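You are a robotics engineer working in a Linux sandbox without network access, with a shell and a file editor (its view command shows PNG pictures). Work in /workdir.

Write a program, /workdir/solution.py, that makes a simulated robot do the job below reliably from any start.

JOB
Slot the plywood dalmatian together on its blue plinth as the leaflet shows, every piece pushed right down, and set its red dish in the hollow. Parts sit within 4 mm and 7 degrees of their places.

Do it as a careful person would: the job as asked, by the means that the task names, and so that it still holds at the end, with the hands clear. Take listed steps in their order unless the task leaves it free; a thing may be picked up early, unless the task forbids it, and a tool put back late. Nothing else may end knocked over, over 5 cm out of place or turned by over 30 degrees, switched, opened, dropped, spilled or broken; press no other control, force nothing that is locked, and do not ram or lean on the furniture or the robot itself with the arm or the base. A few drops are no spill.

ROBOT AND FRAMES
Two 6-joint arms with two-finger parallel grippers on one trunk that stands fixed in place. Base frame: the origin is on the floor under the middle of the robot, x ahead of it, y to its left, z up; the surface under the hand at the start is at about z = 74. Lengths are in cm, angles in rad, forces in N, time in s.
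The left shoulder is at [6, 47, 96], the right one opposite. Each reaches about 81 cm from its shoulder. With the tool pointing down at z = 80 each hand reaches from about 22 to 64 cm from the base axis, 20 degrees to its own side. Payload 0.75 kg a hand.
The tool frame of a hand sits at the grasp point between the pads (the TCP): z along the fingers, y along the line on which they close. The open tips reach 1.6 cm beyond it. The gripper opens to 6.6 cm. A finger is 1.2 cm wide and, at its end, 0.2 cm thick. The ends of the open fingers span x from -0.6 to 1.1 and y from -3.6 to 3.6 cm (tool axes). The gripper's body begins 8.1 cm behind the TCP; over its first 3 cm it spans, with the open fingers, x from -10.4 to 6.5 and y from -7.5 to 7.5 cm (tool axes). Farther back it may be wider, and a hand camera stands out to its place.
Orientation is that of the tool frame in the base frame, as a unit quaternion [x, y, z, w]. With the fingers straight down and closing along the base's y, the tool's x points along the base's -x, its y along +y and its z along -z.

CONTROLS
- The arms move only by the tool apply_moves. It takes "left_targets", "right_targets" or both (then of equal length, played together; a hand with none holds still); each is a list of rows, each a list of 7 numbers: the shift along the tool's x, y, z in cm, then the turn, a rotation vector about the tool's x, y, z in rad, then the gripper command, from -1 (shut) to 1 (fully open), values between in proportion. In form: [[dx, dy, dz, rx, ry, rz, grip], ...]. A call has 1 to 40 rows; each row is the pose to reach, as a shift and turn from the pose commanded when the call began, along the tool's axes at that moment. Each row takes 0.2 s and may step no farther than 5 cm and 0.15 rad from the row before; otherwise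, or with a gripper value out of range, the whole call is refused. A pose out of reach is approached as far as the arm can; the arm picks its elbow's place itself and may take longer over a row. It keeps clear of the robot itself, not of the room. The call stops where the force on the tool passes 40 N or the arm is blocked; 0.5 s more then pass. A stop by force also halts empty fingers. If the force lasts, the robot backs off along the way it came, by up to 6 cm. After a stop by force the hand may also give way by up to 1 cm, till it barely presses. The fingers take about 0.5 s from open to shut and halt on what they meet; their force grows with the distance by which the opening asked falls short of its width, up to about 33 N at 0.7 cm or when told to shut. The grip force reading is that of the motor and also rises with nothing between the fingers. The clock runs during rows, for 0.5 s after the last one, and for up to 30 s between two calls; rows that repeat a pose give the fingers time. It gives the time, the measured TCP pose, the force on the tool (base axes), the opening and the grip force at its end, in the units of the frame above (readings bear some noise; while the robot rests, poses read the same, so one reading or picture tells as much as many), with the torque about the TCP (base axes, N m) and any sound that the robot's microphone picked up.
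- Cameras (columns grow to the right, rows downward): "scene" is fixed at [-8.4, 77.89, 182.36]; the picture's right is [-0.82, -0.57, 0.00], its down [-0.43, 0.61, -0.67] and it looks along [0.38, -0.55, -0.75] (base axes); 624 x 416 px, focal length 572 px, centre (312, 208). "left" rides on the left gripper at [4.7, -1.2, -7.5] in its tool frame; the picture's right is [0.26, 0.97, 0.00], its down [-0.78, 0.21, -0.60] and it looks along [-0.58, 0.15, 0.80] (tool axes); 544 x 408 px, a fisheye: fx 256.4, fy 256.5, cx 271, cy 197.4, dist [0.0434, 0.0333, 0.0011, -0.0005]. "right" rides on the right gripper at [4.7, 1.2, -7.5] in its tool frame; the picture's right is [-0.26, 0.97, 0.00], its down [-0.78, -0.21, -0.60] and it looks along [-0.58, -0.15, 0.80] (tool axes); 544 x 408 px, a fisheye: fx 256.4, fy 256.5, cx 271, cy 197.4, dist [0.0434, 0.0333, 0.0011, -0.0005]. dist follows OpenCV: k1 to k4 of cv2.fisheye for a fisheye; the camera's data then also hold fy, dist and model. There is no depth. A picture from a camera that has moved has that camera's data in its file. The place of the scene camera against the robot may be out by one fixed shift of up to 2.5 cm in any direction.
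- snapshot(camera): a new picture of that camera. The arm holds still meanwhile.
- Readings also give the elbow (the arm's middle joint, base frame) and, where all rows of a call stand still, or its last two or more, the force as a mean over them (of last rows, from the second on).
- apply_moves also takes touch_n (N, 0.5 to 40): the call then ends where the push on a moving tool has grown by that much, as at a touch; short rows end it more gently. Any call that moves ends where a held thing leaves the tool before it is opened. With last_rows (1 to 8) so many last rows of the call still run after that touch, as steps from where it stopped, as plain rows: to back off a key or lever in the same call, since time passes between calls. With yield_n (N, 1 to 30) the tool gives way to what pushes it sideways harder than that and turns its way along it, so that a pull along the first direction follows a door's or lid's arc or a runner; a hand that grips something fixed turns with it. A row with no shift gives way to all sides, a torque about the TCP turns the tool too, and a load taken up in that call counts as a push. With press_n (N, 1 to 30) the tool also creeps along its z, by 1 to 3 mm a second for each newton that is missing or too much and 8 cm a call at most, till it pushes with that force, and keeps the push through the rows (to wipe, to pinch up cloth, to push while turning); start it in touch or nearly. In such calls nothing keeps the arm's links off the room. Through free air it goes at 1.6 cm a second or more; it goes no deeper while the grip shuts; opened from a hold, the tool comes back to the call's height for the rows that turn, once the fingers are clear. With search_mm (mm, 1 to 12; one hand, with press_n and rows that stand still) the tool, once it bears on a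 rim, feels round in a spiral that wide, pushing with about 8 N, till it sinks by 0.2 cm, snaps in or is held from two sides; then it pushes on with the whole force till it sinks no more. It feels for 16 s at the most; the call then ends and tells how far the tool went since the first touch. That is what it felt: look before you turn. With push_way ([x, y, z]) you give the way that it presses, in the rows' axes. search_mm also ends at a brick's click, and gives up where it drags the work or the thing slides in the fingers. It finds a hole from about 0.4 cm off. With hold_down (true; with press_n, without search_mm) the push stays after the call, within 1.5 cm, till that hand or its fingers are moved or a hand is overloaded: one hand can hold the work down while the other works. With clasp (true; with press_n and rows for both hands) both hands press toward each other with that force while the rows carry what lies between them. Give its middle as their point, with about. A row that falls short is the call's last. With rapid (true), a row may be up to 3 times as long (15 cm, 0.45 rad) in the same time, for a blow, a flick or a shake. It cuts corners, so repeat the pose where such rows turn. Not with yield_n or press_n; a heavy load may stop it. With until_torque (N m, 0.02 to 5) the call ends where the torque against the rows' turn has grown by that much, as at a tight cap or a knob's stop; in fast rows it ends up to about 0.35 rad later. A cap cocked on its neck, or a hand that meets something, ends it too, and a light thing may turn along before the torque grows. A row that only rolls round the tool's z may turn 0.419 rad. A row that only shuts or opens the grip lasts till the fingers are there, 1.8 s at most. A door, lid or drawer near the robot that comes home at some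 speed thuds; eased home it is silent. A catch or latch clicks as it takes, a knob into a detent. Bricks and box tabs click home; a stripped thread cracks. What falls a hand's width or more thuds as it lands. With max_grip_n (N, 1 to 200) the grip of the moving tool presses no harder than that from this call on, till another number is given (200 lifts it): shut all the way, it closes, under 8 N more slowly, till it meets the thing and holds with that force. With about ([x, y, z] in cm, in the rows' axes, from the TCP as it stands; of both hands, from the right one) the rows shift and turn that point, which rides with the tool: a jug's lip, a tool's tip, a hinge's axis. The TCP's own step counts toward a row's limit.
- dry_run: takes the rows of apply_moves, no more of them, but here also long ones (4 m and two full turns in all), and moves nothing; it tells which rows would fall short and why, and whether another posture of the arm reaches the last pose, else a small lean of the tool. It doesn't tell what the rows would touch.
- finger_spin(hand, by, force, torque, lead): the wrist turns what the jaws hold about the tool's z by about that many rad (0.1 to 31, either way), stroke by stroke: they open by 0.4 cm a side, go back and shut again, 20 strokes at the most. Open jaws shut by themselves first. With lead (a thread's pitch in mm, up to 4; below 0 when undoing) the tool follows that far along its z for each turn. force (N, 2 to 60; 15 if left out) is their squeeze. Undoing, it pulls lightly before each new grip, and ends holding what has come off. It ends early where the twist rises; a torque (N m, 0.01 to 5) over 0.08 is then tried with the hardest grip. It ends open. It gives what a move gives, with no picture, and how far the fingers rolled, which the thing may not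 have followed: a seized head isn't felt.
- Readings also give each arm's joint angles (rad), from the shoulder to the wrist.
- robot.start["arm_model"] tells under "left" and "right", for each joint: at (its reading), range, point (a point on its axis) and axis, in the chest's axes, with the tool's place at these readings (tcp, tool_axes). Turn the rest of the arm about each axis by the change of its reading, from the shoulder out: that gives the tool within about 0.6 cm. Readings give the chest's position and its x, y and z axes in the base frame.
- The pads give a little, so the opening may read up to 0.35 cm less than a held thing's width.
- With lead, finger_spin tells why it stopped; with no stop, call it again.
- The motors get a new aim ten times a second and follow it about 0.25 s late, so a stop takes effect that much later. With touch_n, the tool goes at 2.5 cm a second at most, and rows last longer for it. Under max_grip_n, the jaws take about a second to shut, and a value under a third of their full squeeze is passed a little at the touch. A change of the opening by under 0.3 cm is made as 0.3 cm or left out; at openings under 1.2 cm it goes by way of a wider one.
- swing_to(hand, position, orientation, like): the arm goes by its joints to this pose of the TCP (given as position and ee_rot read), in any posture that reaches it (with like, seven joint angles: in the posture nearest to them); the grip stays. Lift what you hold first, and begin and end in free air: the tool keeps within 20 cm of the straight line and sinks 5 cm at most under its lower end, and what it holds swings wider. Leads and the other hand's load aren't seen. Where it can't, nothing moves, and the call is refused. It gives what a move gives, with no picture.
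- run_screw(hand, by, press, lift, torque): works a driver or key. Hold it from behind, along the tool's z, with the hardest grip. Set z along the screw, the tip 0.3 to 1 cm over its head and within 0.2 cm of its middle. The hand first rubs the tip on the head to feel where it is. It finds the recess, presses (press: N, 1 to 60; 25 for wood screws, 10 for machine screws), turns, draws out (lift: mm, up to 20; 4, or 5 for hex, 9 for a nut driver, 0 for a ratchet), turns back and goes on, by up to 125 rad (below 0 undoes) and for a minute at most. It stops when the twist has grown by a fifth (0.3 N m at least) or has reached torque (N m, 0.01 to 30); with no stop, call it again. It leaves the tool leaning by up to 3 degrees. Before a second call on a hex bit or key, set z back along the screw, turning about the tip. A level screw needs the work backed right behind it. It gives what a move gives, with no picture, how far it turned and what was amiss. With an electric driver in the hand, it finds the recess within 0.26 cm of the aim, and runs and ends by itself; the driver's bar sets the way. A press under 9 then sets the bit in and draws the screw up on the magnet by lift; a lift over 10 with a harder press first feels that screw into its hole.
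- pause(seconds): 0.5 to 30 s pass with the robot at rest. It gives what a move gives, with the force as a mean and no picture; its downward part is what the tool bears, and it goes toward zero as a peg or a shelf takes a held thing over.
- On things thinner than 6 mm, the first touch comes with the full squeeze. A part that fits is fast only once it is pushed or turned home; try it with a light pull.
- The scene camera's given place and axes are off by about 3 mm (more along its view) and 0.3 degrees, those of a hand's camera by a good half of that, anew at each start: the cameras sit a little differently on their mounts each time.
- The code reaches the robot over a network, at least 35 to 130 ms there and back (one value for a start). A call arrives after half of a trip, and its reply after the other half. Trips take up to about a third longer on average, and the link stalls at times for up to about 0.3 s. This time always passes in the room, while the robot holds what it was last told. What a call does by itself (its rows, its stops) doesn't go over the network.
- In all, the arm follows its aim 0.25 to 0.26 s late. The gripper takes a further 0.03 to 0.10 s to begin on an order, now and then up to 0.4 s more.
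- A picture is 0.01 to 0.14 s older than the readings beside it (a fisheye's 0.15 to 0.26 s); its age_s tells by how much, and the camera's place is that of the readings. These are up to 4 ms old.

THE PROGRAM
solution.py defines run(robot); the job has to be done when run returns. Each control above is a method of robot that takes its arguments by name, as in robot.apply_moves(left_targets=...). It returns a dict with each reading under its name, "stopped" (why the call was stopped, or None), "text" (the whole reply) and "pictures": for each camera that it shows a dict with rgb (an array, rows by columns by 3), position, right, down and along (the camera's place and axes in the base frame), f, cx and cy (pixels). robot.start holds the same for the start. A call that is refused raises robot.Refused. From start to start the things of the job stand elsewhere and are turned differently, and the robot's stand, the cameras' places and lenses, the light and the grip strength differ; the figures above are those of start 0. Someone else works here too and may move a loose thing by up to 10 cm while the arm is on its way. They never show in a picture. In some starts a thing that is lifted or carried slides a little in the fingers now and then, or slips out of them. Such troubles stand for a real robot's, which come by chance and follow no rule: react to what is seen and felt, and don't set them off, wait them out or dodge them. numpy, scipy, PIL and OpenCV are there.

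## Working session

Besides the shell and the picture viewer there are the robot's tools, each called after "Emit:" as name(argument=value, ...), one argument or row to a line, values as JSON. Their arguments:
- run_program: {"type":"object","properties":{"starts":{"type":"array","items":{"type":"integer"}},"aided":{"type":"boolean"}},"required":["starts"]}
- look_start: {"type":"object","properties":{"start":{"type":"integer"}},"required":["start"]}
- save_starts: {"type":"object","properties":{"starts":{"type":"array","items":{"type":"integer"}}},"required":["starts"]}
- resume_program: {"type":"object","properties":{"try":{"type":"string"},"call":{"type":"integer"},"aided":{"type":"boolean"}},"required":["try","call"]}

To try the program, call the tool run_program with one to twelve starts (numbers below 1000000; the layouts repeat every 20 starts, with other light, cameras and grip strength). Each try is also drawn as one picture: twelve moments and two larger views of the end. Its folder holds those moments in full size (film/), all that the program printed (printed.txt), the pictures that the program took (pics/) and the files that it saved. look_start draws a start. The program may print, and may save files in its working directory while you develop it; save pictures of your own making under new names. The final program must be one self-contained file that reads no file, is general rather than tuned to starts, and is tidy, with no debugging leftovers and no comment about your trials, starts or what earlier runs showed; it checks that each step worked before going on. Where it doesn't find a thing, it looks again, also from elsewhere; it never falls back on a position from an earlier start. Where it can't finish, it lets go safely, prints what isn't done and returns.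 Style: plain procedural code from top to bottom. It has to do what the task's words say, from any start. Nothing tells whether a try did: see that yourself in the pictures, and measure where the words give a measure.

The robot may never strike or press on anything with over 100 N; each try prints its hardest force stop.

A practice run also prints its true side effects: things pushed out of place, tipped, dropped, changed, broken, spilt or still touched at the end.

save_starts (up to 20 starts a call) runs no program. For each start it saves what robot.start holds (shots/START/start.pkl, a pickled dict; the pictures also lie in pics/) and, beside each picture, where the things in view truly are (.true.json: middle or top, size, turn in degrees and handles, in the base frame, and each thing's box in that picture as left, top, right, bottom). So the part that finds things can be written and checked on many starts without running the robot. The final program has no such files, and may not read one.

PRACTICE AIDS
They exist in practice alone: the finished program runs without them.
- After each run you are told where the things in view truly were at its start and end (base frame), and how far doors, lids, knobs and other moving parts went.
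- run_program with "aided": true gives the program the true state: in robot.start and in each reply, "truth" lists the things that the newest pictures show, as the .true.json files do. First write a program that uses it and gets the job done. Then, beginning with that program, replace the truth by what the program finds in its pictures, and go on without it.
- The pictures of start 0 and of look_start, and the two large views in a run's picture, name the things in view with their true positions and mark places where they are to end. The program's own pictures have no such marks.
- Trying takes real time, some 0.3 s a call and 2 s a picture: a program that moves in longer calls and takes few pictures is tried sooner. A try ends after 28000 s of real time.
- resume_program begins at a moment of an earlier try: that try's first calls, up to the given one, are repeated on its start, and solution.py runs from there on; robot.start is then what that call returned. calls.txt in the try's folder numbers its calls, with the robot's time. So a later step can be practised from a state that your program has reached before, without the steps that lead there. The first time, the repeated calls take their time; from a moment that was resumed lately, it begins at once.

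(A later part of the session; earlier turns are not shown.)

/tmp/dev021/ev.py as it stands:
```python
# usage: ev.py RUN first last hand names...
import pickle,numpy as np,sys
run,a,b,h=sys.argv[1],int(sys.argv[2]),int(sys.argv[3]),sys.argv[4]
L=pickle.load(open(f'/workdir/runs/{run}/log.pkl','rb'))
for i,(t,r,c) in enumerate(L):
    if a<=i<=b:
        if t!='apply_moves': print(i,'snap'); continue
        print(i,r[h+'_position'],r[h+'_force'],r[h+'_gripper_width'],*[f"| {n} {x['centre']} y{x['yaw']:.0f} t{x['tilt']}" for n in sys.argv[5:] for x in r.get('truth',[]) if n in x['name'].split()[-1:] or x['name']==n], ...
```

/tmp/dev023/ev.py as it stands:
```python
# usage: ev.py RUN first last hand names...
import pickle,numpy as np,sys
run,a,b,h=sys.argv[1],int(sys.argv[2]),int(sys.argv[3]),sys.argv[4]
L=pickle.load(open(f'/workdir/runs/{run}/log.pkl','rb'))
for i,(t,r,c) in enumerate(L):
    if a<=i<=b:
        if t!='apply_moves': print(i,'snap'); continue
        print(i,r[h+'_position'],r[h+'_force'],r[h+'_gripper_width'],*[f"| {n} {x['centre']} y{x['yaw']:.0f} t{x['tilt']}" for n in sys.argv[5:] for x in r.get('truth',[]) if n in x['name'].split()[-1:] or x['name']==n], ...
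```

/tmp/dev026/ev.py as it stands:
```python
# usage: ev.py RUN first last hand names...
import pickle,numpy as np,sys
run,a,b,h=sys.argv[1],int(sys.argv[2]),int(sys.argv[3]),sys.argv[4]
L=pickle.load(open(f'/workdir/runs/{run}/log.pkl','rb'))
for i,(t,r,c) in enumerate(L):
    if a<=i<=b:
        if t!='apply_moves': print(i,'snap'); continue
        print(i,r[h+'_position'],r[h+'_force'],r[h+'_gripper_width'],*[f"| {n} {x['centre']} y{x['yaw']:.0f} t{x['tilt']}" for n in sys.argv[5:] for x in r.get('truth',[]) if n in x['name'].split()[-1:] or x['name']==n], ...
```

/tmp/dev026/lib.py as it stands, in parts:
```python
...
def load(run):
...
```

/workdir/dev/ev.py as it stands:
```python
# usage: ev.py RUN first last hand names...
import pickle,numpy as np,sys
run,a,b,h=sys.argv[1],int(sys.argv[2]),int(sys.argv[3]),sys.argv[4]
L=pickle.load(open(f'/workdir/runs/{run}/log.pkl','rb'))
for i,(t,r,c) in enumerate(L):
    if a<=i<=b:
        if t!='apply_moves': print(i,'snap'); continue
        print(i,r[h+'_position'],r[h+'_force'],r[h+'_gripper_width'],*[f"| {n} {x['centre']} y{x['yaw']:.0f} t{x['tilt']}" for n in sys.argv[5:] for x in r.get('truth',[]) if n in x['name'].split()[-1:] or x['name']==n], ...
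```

```bash
cd /workdir; cat > /tmp/slide.py <<'E'
import glob,re,numpy as np
rows=[]
for d in sorted(glob.glob('/workdir/runs/02[0-9]_*')):
    try: T=open(d+'/debug.txt').read().split('\n')
    except: continue
    name=None; last=None; n=0
    for l in T:
        m=re.match(r'===== ([a-z ]+) ',l)
        if m: name=m.group(1); last=None; n=0
        if l.startswith('at grip'): last=None; n=0
        if l.startswith('  held'):
            v=re.findall(r'\[([^\[\]]*)\]$',l)
            if not v: continue
            try: x=np.array([float(a) for a in v[0].split()])
            except: continue
            if len(x)!=6: continue
            n+=1
            if last is not None and n<=3: rows.append((d[14:],name,n,x-last,l.split()[1]))
            last=x
print(len(rows))
for r in rows:
    if np.linalg.norm(r[3][:3])>0.3 or np.abs(r[3][3:]).max()>5: print(r[0],r[1],r[2],r[4],np.round(r[3],2))
E
python3 /tmp/slide.py | cut -c1-140 | tail -60
```

```text
1618
020_start1 dish 2 #104 [-0.04 -0.02  0.03 -7.24 -1.92  0.3 ]
020_start17 dish 2 #222 [-0.11  0.01 -0.11 -5.82  0.72 -0.13]
020_start3 rump 2 #424 [ 0.51  0.2   0.06 -0.19  0.    9.53]
020_start4 front legs 2 #282 [ 0.35 -1.48  0.07 -0.35  0.21  2.66]
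020_start4 front legs 3 #284 [-0.01  1.51 -0.06  0.04  0.04 -0.88]
021_start0 front legs 2 #160 [ 0.18 -0.01  0.24 -0.7   0.12  1.2 ]
021_start0 backbone 2 #208 [-0.1   1.28 -0.09 -0.55 -0.57 -2.23]
021_start0 large rib c 2 #311 [ 0.34 -0.24 -0.03 -0.06 -0.19  2.84]
021_start0 large rib c 3 #313 [-0.27  0.2   0.03 -0.13  0.12 -2.16]
021_start10 backbone 2 #346 [ 0.13  0.49  0.12 -0.14 -0.1  -0.89]
021_start16 dish 2 #180 [-0.08  0.08 -0.09 -5.83  0.59 -0.15]
021_start18 bone 2 #490 [-0.3   0.27 -0.01  0.03  0.   -1.33]
021_start18 bone 2 #510 [-0.3   0.22 -0.02  0.02 -0.02 -1.24]
021_start6 dish 2 #159 [-0.13 -0.1  -0.18 -5.28 -0.08 -0.26]
021_start6 head 2 #525 [ 0.6   0.2  -0.03 -0.18 -0.21  1.64]
021_start6 head 3 #527 [-0.54 -0.23  0.06 -0.21  0.02 -1.12]
021_start8 dish 2 #77 [ 0.11 -0.22 -0.08 -7.8   0.13  0.42]
022_start4 dish 2 #119 [ 2.000e-02  1.000e-02 -1.400e-01 -1.072e+01  1.870e+00 -1.100e-01]
022_start9 dish 2 #88 [ 0.14 -0.19  0.01 -6.21 -0.15  0.48]
022_start9 dish 2 #192 [ 0.23 -0.09 -0.05 -5.12 -1.33  0.36]
023_start0 dish 2 #52 [-0.15 -0.07 -0.07 -5.68  2.13  0.48]
023_start0 bone 2 #480 [-0.32  1.05 -0.11  0.17 -0.11  1.2 ]
023_start1 dish 2 #107 [ 0.   -0.14 -0.02 -8.86  1.93  0.02]
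023_start5 backbone 2 #185 [ 0.22 -0.06  0.2  -0.01  0.    0.26]
023_start9 small rib b 2 #378 [-0.25  0.2   0.09 -0.16  0.05 -0.82]
028_start100 small rib a 2 #324 [ 0.5  -0.44 -0.05  0.03 -0.03  3.63]
028_start100 bone 2 #560 [-0.53  1.23 -0.05 -0.01  0.   -5.78]
028_start106 large rib c 3 #284 [ 0.4  -0.23  0.   -0.2   0.05  3.35]
028_start106 ears 2 #498 [ 0.31 -0.27  0.   -0.09  0.05  2.39]
```

```bash
cd /workdir; grep -B4 -A3 "held #208" runs/021_start0/debug.txt | cut -c1-170; echo; grep -B4 -A3 "held #480" runs/023_start0/debug.txt | cut -c1-170; echo; grep -B4 -A3 "held #560" runs/028_start100/debug.txt | cut -c1-170;echo; grep -B4 -A3 "held #324" runs/028_start100/debug.txt | cut -c1-170; echo;  grep -B4 -A3 "held #346" runs/021_start10/debug.txt | cut -c1-170; python3 dev/ev.py 021_start0 203 209 right backbone;  python3 dev/ev.py 028_start100 555 561 right bone; python3 dev/ev.py 023_start0 475 481 right bone
```

```text
rack #200 [446/544 s1 d[0.05 0.05 0.02 0.43 0.19 0.48]] 0.88 False
at grip [-0.21  0.01 -0.22  0.01 -0.36  0.23]
opening 0.32
  held #205 [117/121 s0 d[0.03 0.02 0.12 0.23 0.99 0.27]] 8 0.89 [ 0.11 -1.31  0.08  0.33  0.08  2.68]
  held #208 [97/132 s0 d[0.03 0.02 0.09 0.2  1.09 0.23]] 1 0.72 [ 0.01 -0.03 -0.01 -0.22 -0.49  0.45]
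   refit front legs 0.00 1 0.00 [0. 0. 0. 0. 0. 0.]
   refit front legs 0.00 3 0.00 [0. 0. 0. 0. 0. 0.]
  dog #208 [209/231 s7 d[0.04 0.04 0.04 0.8  1.49 0.6 ]] [[ 0.02  0.03 -0.   -0.04  0.03 -0.  ]] [[-0.18 -0.4   4.93 -0.18 -0.51  4.97]] [0.0, 0.93]

  held #476 [27/34] 8 0.73 [ 0.25 -1.    0.07 -0.07  0.03 -1.7 ]
PUT BACK bone
  held #478 [17/54] 8 0.50 None
  dog #478 [104/104] [] [[ 0.05 -0.09  3.29]] []
  held #480 [23/34] 8 0.65 [-0.07  0.05 -0.04  0.1  -0.08 -0.5 ]
  dog #480 [80/81] [] [[-0.01 -0.21  1.38]] []
settled 1.55 [[0.03 0.1  1.68]] 482
down 0.77 [[ 0.02 -0.05  0.78]] [0.9, 0.6, 2.9]

opening 0.32
  held #556 [27/40] 0.16 0.50 [ 0.58 -1.27  0.05 -0.01  0.01  5.96]
opening 0.32
  held #558 [8/22] 0.02 0.35 False
  held #560 [18/23] 0.02 0.76 [ 0.05 -0.04 -0.   -0.02  0.01  0.18]
  dog #560 [557/588] [[ 0.05 -0.03  0.03]] [[-0.09 -0.69  4.93]] [0.98]
  held #562 [23/23] 0 0.98 [ 0.1  -0.09  0.02 -0.07  0.04  0.46]
  dog #562 [1119/1154] [[ 0.09 -0.03  0.02]] [[ 0.05 -0.08  1.38]] [0.96]

rack #317 [272/286] 0.95 False
at grip [0.22 0.05 0.07 0.09 0.18 0.26]
opening 0.27
  held #322 [18/26] 0 0.71 [ 0.02 -0.01  0.01 -0.05  0.01  0.14]
  held #324 [33/36] 0.08 0.83 [ 0.52 -0.45 -0.04 -0.02 -0.02  3.77]
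  dog #324 [1404/1455] [[ 0.03  0.03 -0.01]] [[0.01 0.27 5.71]] [0.97]
  held #326 [37/39] 0 0.96 [ 0.54 -0.47 -0.04 -0.03 -0.01  3.92]
  dog #326 [1412/1451] [[ 0.    0.03 -0.01]] [[ 0.15 -0.08  4.17]] [0.98]

rack #339 [489/584 s8 d[0.05 0.05 0.02 0.39 0.18 0.45]] 0.92 False
at grip [-0.1   0.09 -0.31 -0.37  0.    0.26]
opening 0.31
  held #344 [102/120 s0 d[0.03 0.02 0.16 0.23 1.46 0.27]] 3 0.82 [-0.11 -0.54 -0.12  0.06 -0.11  1.35]
  held #346 [125/129 s0 d[0.02 0.01 0.09 0.16 1.   0.23]] 1 0.96 [ 0.02 -0.05 -0.   -0.08 -0.21  0.46]
   refit front legs 0.00 1 0.00 [0. 0. 0. 0. 0. 0.]
   refit front legs 0.00 3 0.00 [0. 0. 0. 0. 0. 0.]
  dog #346 [146/162 s5 d[0.04 0.04 0.04 0.8  1.49 0.6 ]] [[-0.26  0.05 -0.    0.01  0.03  0.  ]] [[ 0.01 -0.42  4.23  0.01 -0.5   4.29]] [0.0, 0.93]
203 [52.57, -26.59, 78.6] [-7.1, -3.4, 1.3] 0.32 | backbone [52.8, -26.5, 78.4] y-92 t1 
204 [52.49, -26.64, 81.13] [2.4, 1.2, -3.9] 0.32 | backbone [52.7, -26.6, 79.5] y-92 t2 
205 snap
206 [40.56, -6.47, 94.08] [6.7, 6.1, 0.4] 0.32 | backbone [40.1, -7.0, 92.0] y27 t9 
207 [30.25, 2.02, 93.11] [-0.2, 0.8, 2.2] 0.32 | backbone [30.4, 1.6, 90.7] y91 t3 
208 snap
209 [29.79, 2.11, 92.22] [-2.1, -2.5, 1.4] 0.32 | backbone [29.9, 1.6, 89.8] y92 t2 
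555 [37.98, -22.17, 81.12] [0.1, -0.5, -3.2] 0.32 | bone [37.7, -20.1, 79.2] y-92 t1 
556 snap
557 [37.82, -22.25, 83.71] [-0.2, -0.2, -4.1] 0.32 | bone [37.6, -20.2, 81.8] y-92 t1 
558 snap
559 [26.52, -4.32, 99.58] [-0.5, 0.6, 2.2] 0.32 | bone [29.0, -4.6, 98.5] y175 t7 
560 snap
561 [26.14, -4.18, 96.42] [-1.2, 1.0, 1.5] 0.32 | bone [28.5, -4.5, 95.0] y175 t1 
475 [38.26, -22.91, 80.93] [0.6, -0.3, -3.6] 0.32 | bone [37.9, -20.2, 78.9] y-91 t1 
476 snap
477 [38.23, -22.26, 83.09] [0.0, -1.2, -3.5] 0.32 | bone [38.0, -19.7, 81.0] y-92 t2 
478 snap
479 [38.1, -22.29, 81.11] [-0.8, -0.9, 2.3] 0.32 | bone [37.8, -19.7, 79.0] y-92 t2 
480 snap
481 [38.39, -22.33, 81.41] [0.1, 0.3, 1.6] 0.32 | bone [38.2, -19.7, 79.3] y-92 t2 
```

```bash
cd /workdir; cat > /tmp/fin.py <<'E'
import glob,pickle,sys,numpy as np
for d in sorted(sum([glob.glob(f'/workdir/runs/{a}_*') for a in sys.argv[1:]],[])):
    try: L=pickle.load(open(d+'/log.pkl','rb'))
    except: continue
    last={}
    for t,r,c in L[-14:]:
        for x in r.get('truth',[]): last[x['name']]=x
    pl=[x for n,x in last.items() if 'plinth' in n]
    if not pl: continue
    p=pl[0]
    pts={n:np.array(x['centre']) for n,x in last.items()}
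    # refine the plinth's yaw by its legs
    legs=[pts[n] for n in pts if 'legs' in n]
    a=np.radians(p['yaw'])
    out=[]
    for n,x in last.items():
        if 'plinth' in n or 'rack' in n or 'leaf' in n: continue
        v=np.array(x['centre'])-p['centre']
        u,w=v[0]*np.cos(a)+v[1]*np.sin(a),-v[0]*np.sin(a)+v[1]*np.cos(a)
        if any(k in n for k in ('head','ears','bone','collar','tail','backbone')): out.append(f"{n.split()[-1][:4]} {u:.2f} {w:+.2f} {x['centre'][2]} t{x['tilt']}")
    print(d[14:].ljust(13),' | '.join(sorted(out)))
E
python3 /tmp/fin.py 023 026 028; python3 - <<'E'
import pickle
L=pickle.load(open('/workdir/runs/028_start106/log.pkl','rb'))
print(L[-1][1]['truth'][:3])
E
```

```text
023_start0    back -0.40 -0.00 86.0 t0 | bone -13.00 +0.20 93.5 t0 | coll -8.80 +0.10 89.2 t2 | ears -9.20 +0.20 94.2 t0 | head -10.70 +0.20 92.5 t0 | tail 9.50 -0.10 89.1 t0
023_start1    back -0.40 +0.03 86.0 t0 | bone -12.94 -0.10 93.5 t0 | coll -8.82 +0.02 89.1 t1 | ears -9.13 -0.16 94.2 t0 | head -10.63 -0.06 92.5 t0 | tail 9.42 -0.06 89.1 t0
023_start10   back -0.31 -0.04 86.0 t0 | bone -12.87 +0.08 93.5 t0 | coll -8.69 +0.01 89.1 t1 | ears -9.10 -0.01 94.2 t0 | head -10.61 +0.11 92.5 t0 | tail 9.49 -0.08 89.1 t3
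023_start12   back 19.98 +29.60 78.4 t0 | bone 16.41 +13.71 76.7 t0 | coll 29.55 +23.56 77.7 t1 | ears -43.61 -2.11 77.3 t0 | head 15.14 +21.11 78.5 t0 | tail 23.42 +22.56 78.5 t0
023_start2    back -0.30 -0.02 86.0 t0 | bone -12.92 -0.20 93.5 t0 | coll -8.71 -0.11 89.1 t0 | ears -9.11 -0.14 94.2 t0 | head -10.62 -0.14 92.5 t0 | tail 9.52 +0.06 89.1 t0
023_start3    back -0.36 +0.01 86.0 t0 | bone -12.82 +0.05 93.5 t0 | coll -8.74 +0.05 89.1 t1 | ears -9.10 +0.06 94.2 t0 | head -10.60 +0.04 92.5 t0 | tail 9.52 +0.00 89.1 t0
023_start4    back -0.32 -0.01 86.0 t0 | bone -12.93 -0.45 93.5 t4 | coll -8.76 -0.09 89.2 t4 | ears -9.09 -0.51 94.2 t4 | head -10.62 -0.39 92.5 t4 | tail 9.53 -0.13 89.1 t0
023_start5    back -0.36 -0.03 86.0 t0 | bone -45.74 -1.86 0.2 t90 | coll -8.73 -0.08 89.1 t1 | ears 23.22 +41.89 77.3 t0 | head -10.65 -0.04 92.5 t0 | tail 9.49 -0.00 89.1 t0
023_start6    back -0.30 +0.02 85.9 t0 | bone -12.71 +0.07 93.5 t1 | coll -8.61 +0.05 89.1 t3 | ears -8.91 +0.07 94.2 t1 | head -10.41 +0.04 92.4 t1 | tail 9.61 -0.00 88.9 t1
023_start7    back -0.36 -0.06 86.0 t0 | bone -12.98 -0.13 93.5 t0 | coll -8.81 -0.13 89.1 t0 | ears -9.22 -0.05 94.2 t0 | head -10.74 -0.03 92.5 t0 | tail 9.49 -0.07 89.1 t0
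023_start8    back -0.31 -0.03 86.0 t0 | bone -12.84 +0.08 93.5 t0 | coll -8.68 +0.08 89.1 t0 | ears -9.00 +0.04 94.2 t0 | head -10.56 +0.11 92.5 t0 | tail 9.57 -0.12 89.1 t0
023_start9    back -0.40 +0.08 86.0 t0 | bone -12.92 +0.02 93.5 t0 | coll -8.71 +0.04 89.1 t1 | ears -9.02 +0.13 94.2 t0 | head -10.62 +0.04 92.5 t0 | tail 9.50 +0.20 89.1 t0
026_start11   back -0.30 +0.02 85.9 t0 | bone -12.72 +0.19 93.5 t1 | coll -8.61 +0.10 89.1 t3 | ears -8.91 +0.12 94.2 t1 | head -10.52 +0.13 92.5 t1 | tail 9.62 -0.07 88.9 t1
026_start12   back -0.40 -0.01 86.0 t0 | bone -12.91 +0.05 93.5 t0 | coll -8.81 -0.01 89.2 t3 | ears -9.10 -0.02 94.2 t0 | head -10.61 +0.03 92.5 t0 | tail 9.50 +0.03 89.1 t0
026_start13   back -0.31 -0.06 86.0 t0 | bone -12.83 -0.01 93.5 t0 | coll -8.68 +0.01 89.1 t0 | ears -9.08 +0.06 94.2 t0 | head -10.61 -0.02 92.5 t0 | tail 9.59 -0.03 89.1 t0
026_start14   back -0.32 -0.00 86.0 t0 | bone -12.84 -0.03 93.5 t0 | coll -8.73 -0.00 89.1 t1 | ears -9.04 -0.01 94.2 t0 | head -10.63 -0.02 92.5 t0 | tail 9.46 -0.02 89.1 t1
026_start15   back -0.41 -0.01 86.0 t0 | bone -13.00 +0.13 93.5 t0 | coll -8.81 +0.08 89.1 t0 | ears -9.22 +0.08 94.2 t0 | head -10.75 +0.12 92.5 t0 | tail 9.53 -0.05 89.1 t0
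026_start16   back -0.32 +0.01 86.0 t0 | bone -12.95 -0.18 93.5 t0 | coll -8.71 -0.10 89.1 t0 | ears -9.12 -0.12 94.2 t0 | head -10.67 -0.15 92.5 t0 | tail 9.53 +0.13 89.1 t1
026_start17   back -0.41 -0.04 86.0 t0 | bone -12.87 -0.32 93.5 t0 | coll -8.79 -0.11 89.1 t2 | ears -9.17 -0.25 94.2 t0 | head -10.65 -0.26 92.5 t0 | tail 9.46 +0.04 89.1 t0
026_start18   back -0.41 -0.06 86.0 t0 | bone -12.88 -0.38 93.5 t4 | coll -8.74 -0.04 89.2 t3 | ears -9.88 +27.06 76.1 t0 | head -10.66 -0.27 92.5 t4 | tail 9.43 -0.12 89.1 t0
026_start19   back -0.40 +0.06 85.9 t1 | bone -13.05 -0.57 93.3 t4 | coll -8.83 -0.12 89.0 t4 | ears -9.20 -0.57 94.0 t4 | head -10.70 -0.43 92.3 t4 | tail 9.44 +0.13 89.1 t1
026_start20   back -0.40 +0.08 86.0 t0 | bone -12.91 -0.08 93.5 t0 | coll -8.81 -0.06 89.2 t2 | ears -9.11 -0.08 94.2 t0 | head -10.61 -0.16 92.5 t0 | tail 9.50 +0.20 89.1 t0
026_start29   back -0.40 -0.03 86.0 t0 | bone -12.90 -0.53 93.5 t3 | coll -8.82 -0.17 89.2 t3 | ears -9.09 -0.49 94.2 t3 | head -10.70 -0.43 92.5 t3 | tail 9.43 +0.12 89.1 t0
026_start5    back -0.36 -0.04 86.0 t0 | bone -12.98 -0.12 93.5 t0 | coll -8.77 -0.09 89.1 t0 | ears -9.08 -0.04 94.2 t0 | head -10.69 -0.09 92.5 t0 | tail 9.48 -0.06 89.1 t0
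028_start100  back -0.41 +0.07 86.0 t0 | bone -12.83 +0.00 93.5 t0 | coll -8.72 -0.01 89.1 t0 | ears -9.12 -0.04 94.2 t0 | head -10.63 +0.06 92.5 t0 | tail 9.51 +0.16 89.1 t0
028_start101  back -0.30 +0.04 86.0 t0 | bone -12.84 -0.11 93.5 t0 | coll -8.68 +0.01 89.1 t0 | ears -9.09 -0.03 94.2 t0 | head -10.62 -0.12 92.5 t0 | tail 9.60 +0.06 89.1 t2
028_start102  back -0.40 +0.08 86.0 t0 | bone -12.92 +0.12 93.5 t0 | coll -8.81 +0.04 89.1 t1 | ears -9.12 +0.12 94.2 t0 | head -10.62 +0.04 92.5 t0 | tail 9.51 +0.10 89.1 t0
028_start103  back -0.36 -0.00 86.0 t0 | bone -12.90 +0.15 93.5 t0 | coll -8.77 +0.09 89.1 t1 | ears -9.13 +0.08 94.2 t0 | head -10.65 +0.12 92.5 t0 | tail 9.54 +0.00 89.1 t0
028_start104  back -0.41 -0.04 86.0 t0 | bone -12.97 -0.07 93.5 t0 | coll -8.81 -0.02 89.2 t2 | ears -9.12 -0.07 94.2 t0 | head -10.64 -0.04 92.5 t0 | tail 9.52 +0.01 89.1 t0
028_start106  back -0.40 -0.01 86.0 t0 | bone -12.89 -0.53 93.5 t5 | coll -8.80 -0.15 89.2 t3 | ears -9.09 -0.56 94.2 t5 | head -10.69 -0.39 92.5 t5 | tail 9.40 +0.06 89.1 t0
028_start107  back 3.40 -31.59 78.4 t0 | bone -2.92 -16.71 76.7 t0 | coll -7.87 -32.32 77.7 t1 | ears 20.87 +42.78 77.3 t0 | head 2.41 -21.98 78.5 t0 | tail -3.48 -27.90 78.5 t0
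028_start108  back -0.44 +0.07 86.0 t0 | bone -12.92 -0.50 93.5 t4 | coll -8.73 -0.16 89.2 t4 | ears -9.06 -0.47 94.2 t4 | head -10.67 -0.33 92.5 t4 | tail 9.56 +0.20 89.1 t2
028_start109  back -0.40 -0.01 86.0 t0 | bone -12.81 +0.15 93.5 t0 | coll -8.71 +0.10 89.2 t3 | ears -9.11 +0.08 94.2 t0 | head -10.61 +0.13 92.5 t0 | tail 9.41 -0.17 89.1 t0
028_start110  back -0.39 +0.08 86.0 t0 | bone -12.91 +0.17 93.5 t0 | coll -8.75 +0.07 89.2 t2 | ears -9.16 +0.05 94.2 t0 | head -10.67 +0.14 92.5 t0 | tail 9.47 -0.01 89.1 t0
028_start112  back -0.40 -0.01 86.0 t0 | bone -12.92 +0.35 93.5 t0 | coll -8.71 +0.10 89.1 t1 | ears -9.11 +0.18 94.2 t0 | head -10.61 +0.23 92.5 t0 | tail 9.51 -0.17 89.1 t0
028_start118  back -0.40 +0.03 86.0 t0 | bone -3.31 -14.40 76.7 t0 | coll -8.81 +0.12 89.1 t0 | ears 1.42 +48.92 77.3 t0 | head 4.22 -14.23 78.5 t0 | tail 4.47 -20.66 78.2 t58
[{'name': 'blue dog plinth', 'centre': [29.6, 8.6, 75.4], 'size': [30.0, 13.0, 2.8], 'yaw': 89.0, 'tilt': 0, 'foot_top_z': [74.0, 76.8]}, {'name': 'hind legs', 'centre': [29.7, 15.4, 81.1], 'size': [7.0, 0.4, 11.0], 'yaw': -1.0, 'tilt': 0, 'foot_top_z': [75.6, 86.6]}, {'name': 'front legs', 'centre': [29.5, 2.2, 81.1], 'size': [6.0, 0.4, 11.0], 'yaw': 179.0, 'tilt': 0, 'foot_top_z': [75.6, 86.6]}]
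```

```bash
cd /workdir; cat > /tmp/lean.py <<'E'
import glob,pickle,sys,re,numpy as np
for run in sys.argv[1:]:
    d='/workdir/runs/'+run
    L=pickle.load(open(d+'/log.pkl','rb'))
    marks={int(l.split()[-1]):l[6:].rsplit(' ',1)[0] for l in open(d+'/debug.txt') if l.startswith('#####')}
    last={}; prev=None; on=False
    print('---',run)
    for i,(t,r,c) in enumerate(L):
        for x in r.get('truth',[]): last[x['name'].split()[-1]]=x
        if i in marks:
            if marks[i]=='collar': on=True
            if on: print('##',marks[i],i)
        if not on or 'plinth' not in last: continue
        p=last['plinth']; a=np.radians(p['yaw']); out=[]; key=[]
        for n in ('collar','head','bone','ears'):
            if n not in last: continue
            x=last[n]; v=np.array(x['centre'])-p['centre']
            u,w=v[0]*np.cos(a)+v[1]*np.sin(a),-v[0]*np.sin(a)+v[1]*np.cos(a)
            if abs(w)<2 and abs(u+10)<5 and x['centre'][2]<{'collar':90.5,'head':94,'bone':94.5,'ears':96}[n]: out.append(f"{n} {u:.2f} {w:+.2f} {x['centre'][2]} t{x['tilt']}"); key.append((x['tilt'],x['centre'][2]))
        if key!=prev and t=='apply_moves':
            print(i,' | '.join(out),'  L',r['left_gripper_width'],r['left_force'],'R',r['right_gripper_width'],r['right_force']); prev=key
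E
python3 /tmp/lean.py 028_start106 028_start108 | cut -c1-220
```

```text
--- 028_start106
## collar 353
354    L 2.38 [2.4, -2.6, 3.4] R 2.42 [-0.5, -1.5, 0.6]
371 collar -8.84 -0.03 90.1 t1   L 2.38 [0.2, -2.1, -0.7] R 0.31 [0.1, 0.7, 1.8]
372 collar -8.83 +0.07 89.2 t1   L 2.38 [0.6, -0.2, -0.8] R 0.31 [-0.7, -0.8, 2.1]
373 collar -8.64 -0.05 89.1 t1   L 2.38 [0.0, -0.7, 0.2] R 0.31 [-0.8, -1.2, 6.7]
376 collar -8.84 -0.03 89.1 t0   L 2.38 [0.5, -0.1, -0.6] R 2.0 [1.7, 4.0, -0.8]
## rump 378
398 collar -8.73 +0.06 89.2 t0   L 0.31 [0.0, -0.7, 3.0] R 2.42 [0.6, 1.2, -0.2]
399 collar -8.91 +0.28 89.3 t0   L 0.31 [-1.1, 0.2, 10.0] R 2.42 [0.2, 0.9, 0.1]
401 collar -8.91 +0.28 89.3 t1   L 0.31 [0.7, -3.4, 0.2] R 2.42 [-0.2, 0.9, -0.1]
402 collar -8.83 +0.07 89.2 t0   L 2.0 [1.2, -3.0, -0.2] R 2.42 [-0.1, 0.3, -0.3]
403 collar -8.83 +0.07 89.1 t0   L 2.0 [0.1, -0.6, -3.2] R 2.42 [0.8, 1.9, 0.1]
## tail 404
425 collar -8.63 +0.05 89.2 t0   L 2.42 [1.1, -0.6, 0.4] R 0.33 [1.8, 3.0, 4.1]
427 collar -8.43 +0.03 90.0 t3   L 2.42 [0.5, -0.3, 0.7] R 0.33 [0.4, -1.3, 4.7]
428 collar -8.83 +0.07 89.1 t0   L 2.42 [0.7, -0.3, 0.0] R 2.02 [0.5, 1.1, 1.5]
## head 430
458 collar -8.90 -0.06 89.2 t1   L 2.42 [0.3, -0.4, 0.1] R 0.35 [-3.1, -3.7, -1.1]
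459 collar -8.80 -0.05 89.1 t0   L 2.42 [0.0, -0.9, 0.0] R 0.35 [-3.7, -5.6, -0.7]
461 collar -8.80 -0.05 89.1 t0 | head -10.80 -0.09 93.4 t0   L 2.42 [0.8, 0.3, -0.4] R 0.35 [0.2, 1.4, 2.0]
462 collar -8.90 -0.06 89.2 t2 | head -10.80 -0.09 92.5 t0   L 2.42 [1.2, 0.1, -0.9] R 0.35 [-0.4, -1.5, 1.6]
463 collar -8.70 -0.05 89.1 t3 | head -10.60 -0.09 92.4 t1   L 2.42 [-0.1, 0.2, -0.1] R 0.35 [0.5, 0.9, 7.8]
465 collar -8.60 -0.05 89.1 t1 | head -10.50 -0.08 92.4 t0   L 2.42 [-1.3, -0.5, 0.5] R 0.35 [-2.0, -2.8, 2.6]
466 collar -8.80 -0.05 89.1 t0 | head -10.70 -0.09 92.5 t0   L 2.42 [0.4, 1.1, -1.0] R 1.96 [-2.1, -4.6, 0.3]
## bone 468
483 collar -8.80 -0.05 89.1 t0 | head -10.70 +0.01 92.5 t1 | bone -13.00 +0.07 93.7 t1   L 2.42 [0.6, -0.1, 0.4] R 0.31 [-0.5, 0.7, 2.1]
484 collar -8.80 -0.05 89.1 t0 | head -10.70 +0.01 92.5 t1 | bone -13.00 +0.07 93.6 t1   L 2.42 [-0.7, -0.5, -0.9] R 0.31 [-1.8, -5.0, -0.7]
487 collar -8.80 -0.05 89.1 t1 | head -10.70 -0.09 92.5 t0 | bone -13.00 -0.03 93.5 t0   L 2.42 [0.4, -0.2, 0.7] R 2.0 [-1.2, -2.2, -0.6]
## ears 489
504 collar -8.80 -0.05 89.2 t2 | head -10.70 -0.19 92.5 t2 | bone -13.00 -0.23 93.5 t2   L 0.31 [0.3, -1.5, 2.0] R 2.42 [0.6, 0.8, -0.7]
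507 collar -8.80 -0.05 89.2 t2 | head -10.70 -0.19 92.5 t3 | bone -13.00 -0.23 93.5 t3 | ears -9.09 -0.46 95.7 t3   L 0.31 [-0.2, 1.1, 1.6] R 2.42 [0.3, 1.2, 0.8]
510 collar -8.80 -0.05 89.1 t1 | head -10.70 -0.09 92.5 t1 | bone -13.00 -0.13 93.5 t1   L 0.31 [0.3, -0.7, 2.9] R 2.42 [1.3, 0.7, -0.6]
512 collar -8.80 -0.05 89.1 t0 | head -10.70 -0.09 92.5 t0 | bone -13.00 -0.03 93.5 t0 | ears -9.20 -0.26 95.6 t4   L 0.31 [0.7, -1.2, 2.3] R 2.42 [0.1, 1.0, 0.5]
513 collar -8.80 -0.05 89.2 t2 | head -10.70 -0.19 92.5 t3 | bone -13.00 -0.23 93.5 t3 | ears -9.20 -0.36 94.9 t3   L 0.31 [-0.4, -1.4, 2.0] R 2.42 [0.5, 0.6, 0.8]
514 collar -8.80 -0.05 89.2 t2 | head -10.60 -0.18 92.5 t3 | bone -12.90 -0.23 93.5 t3 | ears -9.10 -0.36 94.3 t3   L 0.31 [0.9, -2.3, 1.6] R 2.42 [1.4, -0.1, 0.0]
515 collar -8.90 -0.16 89.1 t3 | head -10.79 -0.39 92.4 t3 | bone -12.99 -0.43 93.5 t3 | ears -9.29 -0.46 94.2 t3   L 0.31 [-0.3, -1.3, 4.3] R 2.42 [0.7, 1.4, 1.3]
517 collar -8.80 -0.05 89.2 t3 | head -10.70 -0.29 92.5 t3 | bone -12.90 -0.33 93.5 t3 | ears -9.10 -0.36 94.5 t3   L 0.31 [-2.2, 6.5, -1.2] R 2.42 [1.3, 0.6, 0.0]
518 collar -8.80 -0.05 89.2 t3 | head -10.70 -0.29 92.5 t4 | bone -12.99 -0.43 93.5 t4 | ears -9.19 -0.46 94.5 t3   L 0.31 [-1.8, 6.6, -1.3] R 2.42 [-0.2, 0.9, -0.4]
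519 collar -8.80 -0.15 89.2 t3 | head -10.69 -0.39 92.5 t5 | bone -12.89 -0.53 93.5 t5 | ears -9.09 -0.56 94.2 t5   L 2.0 [-1.0, 2.9, -0.9] R 2.42 [0.8, 1.1, 0.3]
## review 521
--- 028_start108
## collar 373
374    L 2.38 [3.8, -2.4, 1.2] R 2.38 [-0.3, -0.3, 0.4]
397 collar -8.60 +0.09 90.2 t1   L 2.38 [0.2, -0.4, -0.6] R 0.27 [-0.8, 0.3, 1.9]
398 collar -8.60 +0.09 89.4 t1   L 2.38 [0.4, -0.7, 0.1] R 0.27 [0.2, 0.3, 2.6]
399 collar -8.60 +0.09 89.1 t1   L 2.38 [1.1, -1.1, -0.1] R 0.27 [-0.2, 1.1, 5.8]
401 collar -8.70 +0.06 89.2 t1   L 2.38 [-0.2, -0.7, -0.5] R 0.27 [-0.3, -6.2, -0.3]
402 collar -8.70 +0.06 89.3 t1   L 2.38 [0.8, -1.1, -1.2] R 0.27 [-0.5, -5.4, -0.1]
404 collar -8.79 +0.03 89.1 t0   L 2.38 [-0.8, -0.3, 0.4] R 1.97 [0.5, -0.5, 0.4]
## rump 406
426 collar -8.81 +0.44 89.3 t1   L 0.27 [-0.6, 0.2, 7.8] R 2.38 [0.9, 0.4, -0.3]
428 collar -8.92 +0.10 89.2 t1   L 0.27 [0.2, -4.7, -1.6] R 2.38 [1.2, 0.6, 0.2]
429 collar -8.79 +0.03 89.1 t0   L 1.97 [0.7, -4.5, -1.6] R 2.38 [0.7, 0.4, -0.3]
## tail 431
450 collar -8.70 +0.06 89.2 t0   L 2.38 [0.7, 0.0, -0.7] R 0.34 [0.5, 1.1, 2.8]
451 collar -8.16 +0.01 90.0 t3   L 2.38 [-0.8, -0.9, 0.6] R 0.36 [3.3, 6.2, 7.6]
453 collar -8.60 +0.09 89.2 t0   L 2.38 [0.7, -0.4, -0.1] R 0.34 [-3.9, -8.4, -1.1]
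455 collar -8.79 +0.03 89.1 t0   L 2.38 [0.4, -0.7, 0.2] R 2.04 [-0.8, -1.6, -0.2]
## head 457
472 collar -8.76 -0.07 89.2 t2   L 2.38 [0.8, -0.6, -0.3] R 0.36 [1.0, -0.3, 1.6]
474 collar -8.79 +0.03 89.1 t0   L 2.38 [0.0, -0.9, -0.1] R 0.36 [0.9, 1.0, 2.4]
475 collar -8.79 +0.03 89.1 t1   L 2.38 [-0.1, -0.2, -0.1] R 0.36 [-0.3, 1.3, 2.2]
477 collar -8.79 +0.03 89.1 t0   L 2.38 [0.3, 0.4, -0.3] R 0.36 [0.4, 0.2, 1.6]
478 collar -8.76 -0.07 89.2 t2 | head -10.63 -0.11 93.2 t1   L 2.38 [0.4, 0.4, -1.0] R 0.36 [-0.4, 0.9, 2.0]
479 collar -8.67 -0.04 89.1 t3 | head -10.54 -0.08 92.5 t1   L 2.38 [-0.1, -0.3, 0.2] R 0.36 [-0.2, 0.8, 3.2]
480 collar -8.35 -0.04 89.1 t2 | head -10.32 -0.12 92.4 t1   L 2.38 [-0.8, -0.5, -0.2] R 0.36 [-0.4, -1.2, 8.1]
482 collar -8.35 -0.04 89.1 t3 | head -10.19 -0.19 92.4 t1   L 2.38 [0.5, -0.2, -0.5] R 0.36 [-0.5, -4.5, 3.5]
483 collar -8.76 -0.07 89.2 t2 | head -10.60 -0.21 92.5 t0   L 2.38 [-0.9, -0.1, -0.1] R 2.06 [0.8, 0.9, 0.0]
## collar 484
## head 486
## bone 488
504 collar -8.76 -0.07 89.2 t2 | head -10.63 -0.11 92.5 t1 | bone -12.94 -0.09 93.7 t0   L 2.38 [0.4, -0.8, -0.3] R 0.31 [-0.1, 1.1, 2.0]
507 collar -8.76 -0.07 89.2 t2 | head -10.63 -0.11 92.5 t0 | bone -13.01 -0.21 93.7 t0   L 2.38 [-0.7, -0.2, -0.1] R 0.31 [-1.5, -1.9, -1.0]
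509 collar -8.76 -0.07 89.2 t2 | head -10.63 -0.11 92.5 t0 | bone -12.91 -0.18 93.5 t0   L 2.38 [0.3, -0.1, -0.3] R 2.01 [-0.8, -5.1, -1.0]
## ears 511
528 collar -8.76 -0.07 89.1 t1 | head -10.73 -0.14 92.5 t2 | bone -13.13 -0.15 93.4 t2   L 0.31 [0.9, -9.9, 1.4] R 2.41 [1.2, -0.1, 1.1]
529 collar -8.76 -0.07 89.1 t1 | head -10.63 -0.11 92.5 t0 | bone -12.91 -0.18 93.5 t0 | ears -9.15 -0.18 95.6 t1   L 0.31 [1.2, -7.3, 1.6] R 2.41 [0.5, 0.7, 0.7]
530 collar -8.76 -0.07 89.1 t1 | head -10.63 -0.11 92.5 t0 | bone -12.91 -0.18 93.5 t0 | ears -9.12 -0.28 95.3 t0   L 0.31 [0.8, -6.1, 1.6] R 2.41 [1.3, 0.5, -0.1]
531 collar -8.67 -0.04 89.2 t2 | head -10.51 -0.18 92.5 t1 | bone -12.82 -0.15 93.5 t1 | ears -9.02 -0.25 94.4 t0   L 0.31 [-0.1, -2.5, 1.9] R 2.41 [0.1, 1.2, 0.6]
533 collar -8.76 -0.07 89.2 t2 | head -10.60 -0.21 92.5 t1 | bone -12.79 -0.25 93.5 t1 | ears -9.02 -0.25 94.3 t0   L 0.31 [-0.6, -0.3, 1.9] R 2.41 [0.2, 0.8, -0.2]
534 collar -8.83 -0.19 89.1 t3 | head -10.76 -0.36 92.4 t1 | bone -13.04 -0.43 93.4 t1 | ears -9.18 -0.40 94.1 t1   L 0.31 [1.0, -4.2, 6.9] R 2.41 [0.6, -0.5, -0.1]
536 collar -8.64 -0.13 89.1 t3 | head -10.48 -0.28 92.4 t1 | bone -12.76 -0.34 93.5 t1 | ears -8.99 -0.34 94.2 t0   L 0.31 [-0.9, 7.8, 0.3] R 2.41 [1.7, 0.7, -0.6]
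537 collar -8.64 -0.13 89.1 t3 | head -10.48 -0.28 92.4 t1 | bone -12.76 -0.34 93.5 t1 | ears -8.99 -0.34 94.2 t1   L 0.31 [-1.1, 8.0, 0.3] R 2.41 [1.2, 0.5, -0.4]
539 collar -8.73 -0.16 89.1 t4 | head -10.57 -0.30 92.4 t2 | bone -12.85 -0.37 93.5 t2 | ears -9.09 -0.37 94.2 t1   L 0.31 [-0.4, 7.8, 1.0] R 2.41 [-0.3, 1.1, -0.7]
540 collar -8.73 -0.16 89.1 t4 | head -10.57 -0.30 92.4 t2 | bone -12.85 -0.37 93.4 t2 | ears -9.09 -0.37 94.2 t1   L 0.31 [-0.8, 7.8, 0.9] R 2.41 [0.4, 0.8, 0.3]
541 collar -8.73 -0.16 89.2 t4 | head -10.67 -0.33 92.5 t4 | bone -12.92 -0.50 93.5 t4 | ears -9.06 -0.47 94.2 t4   L 2.01 [-0.6, 4.2, 0.6] R 2.41 [1.1, 0.6, 0.6]
## review 543
```

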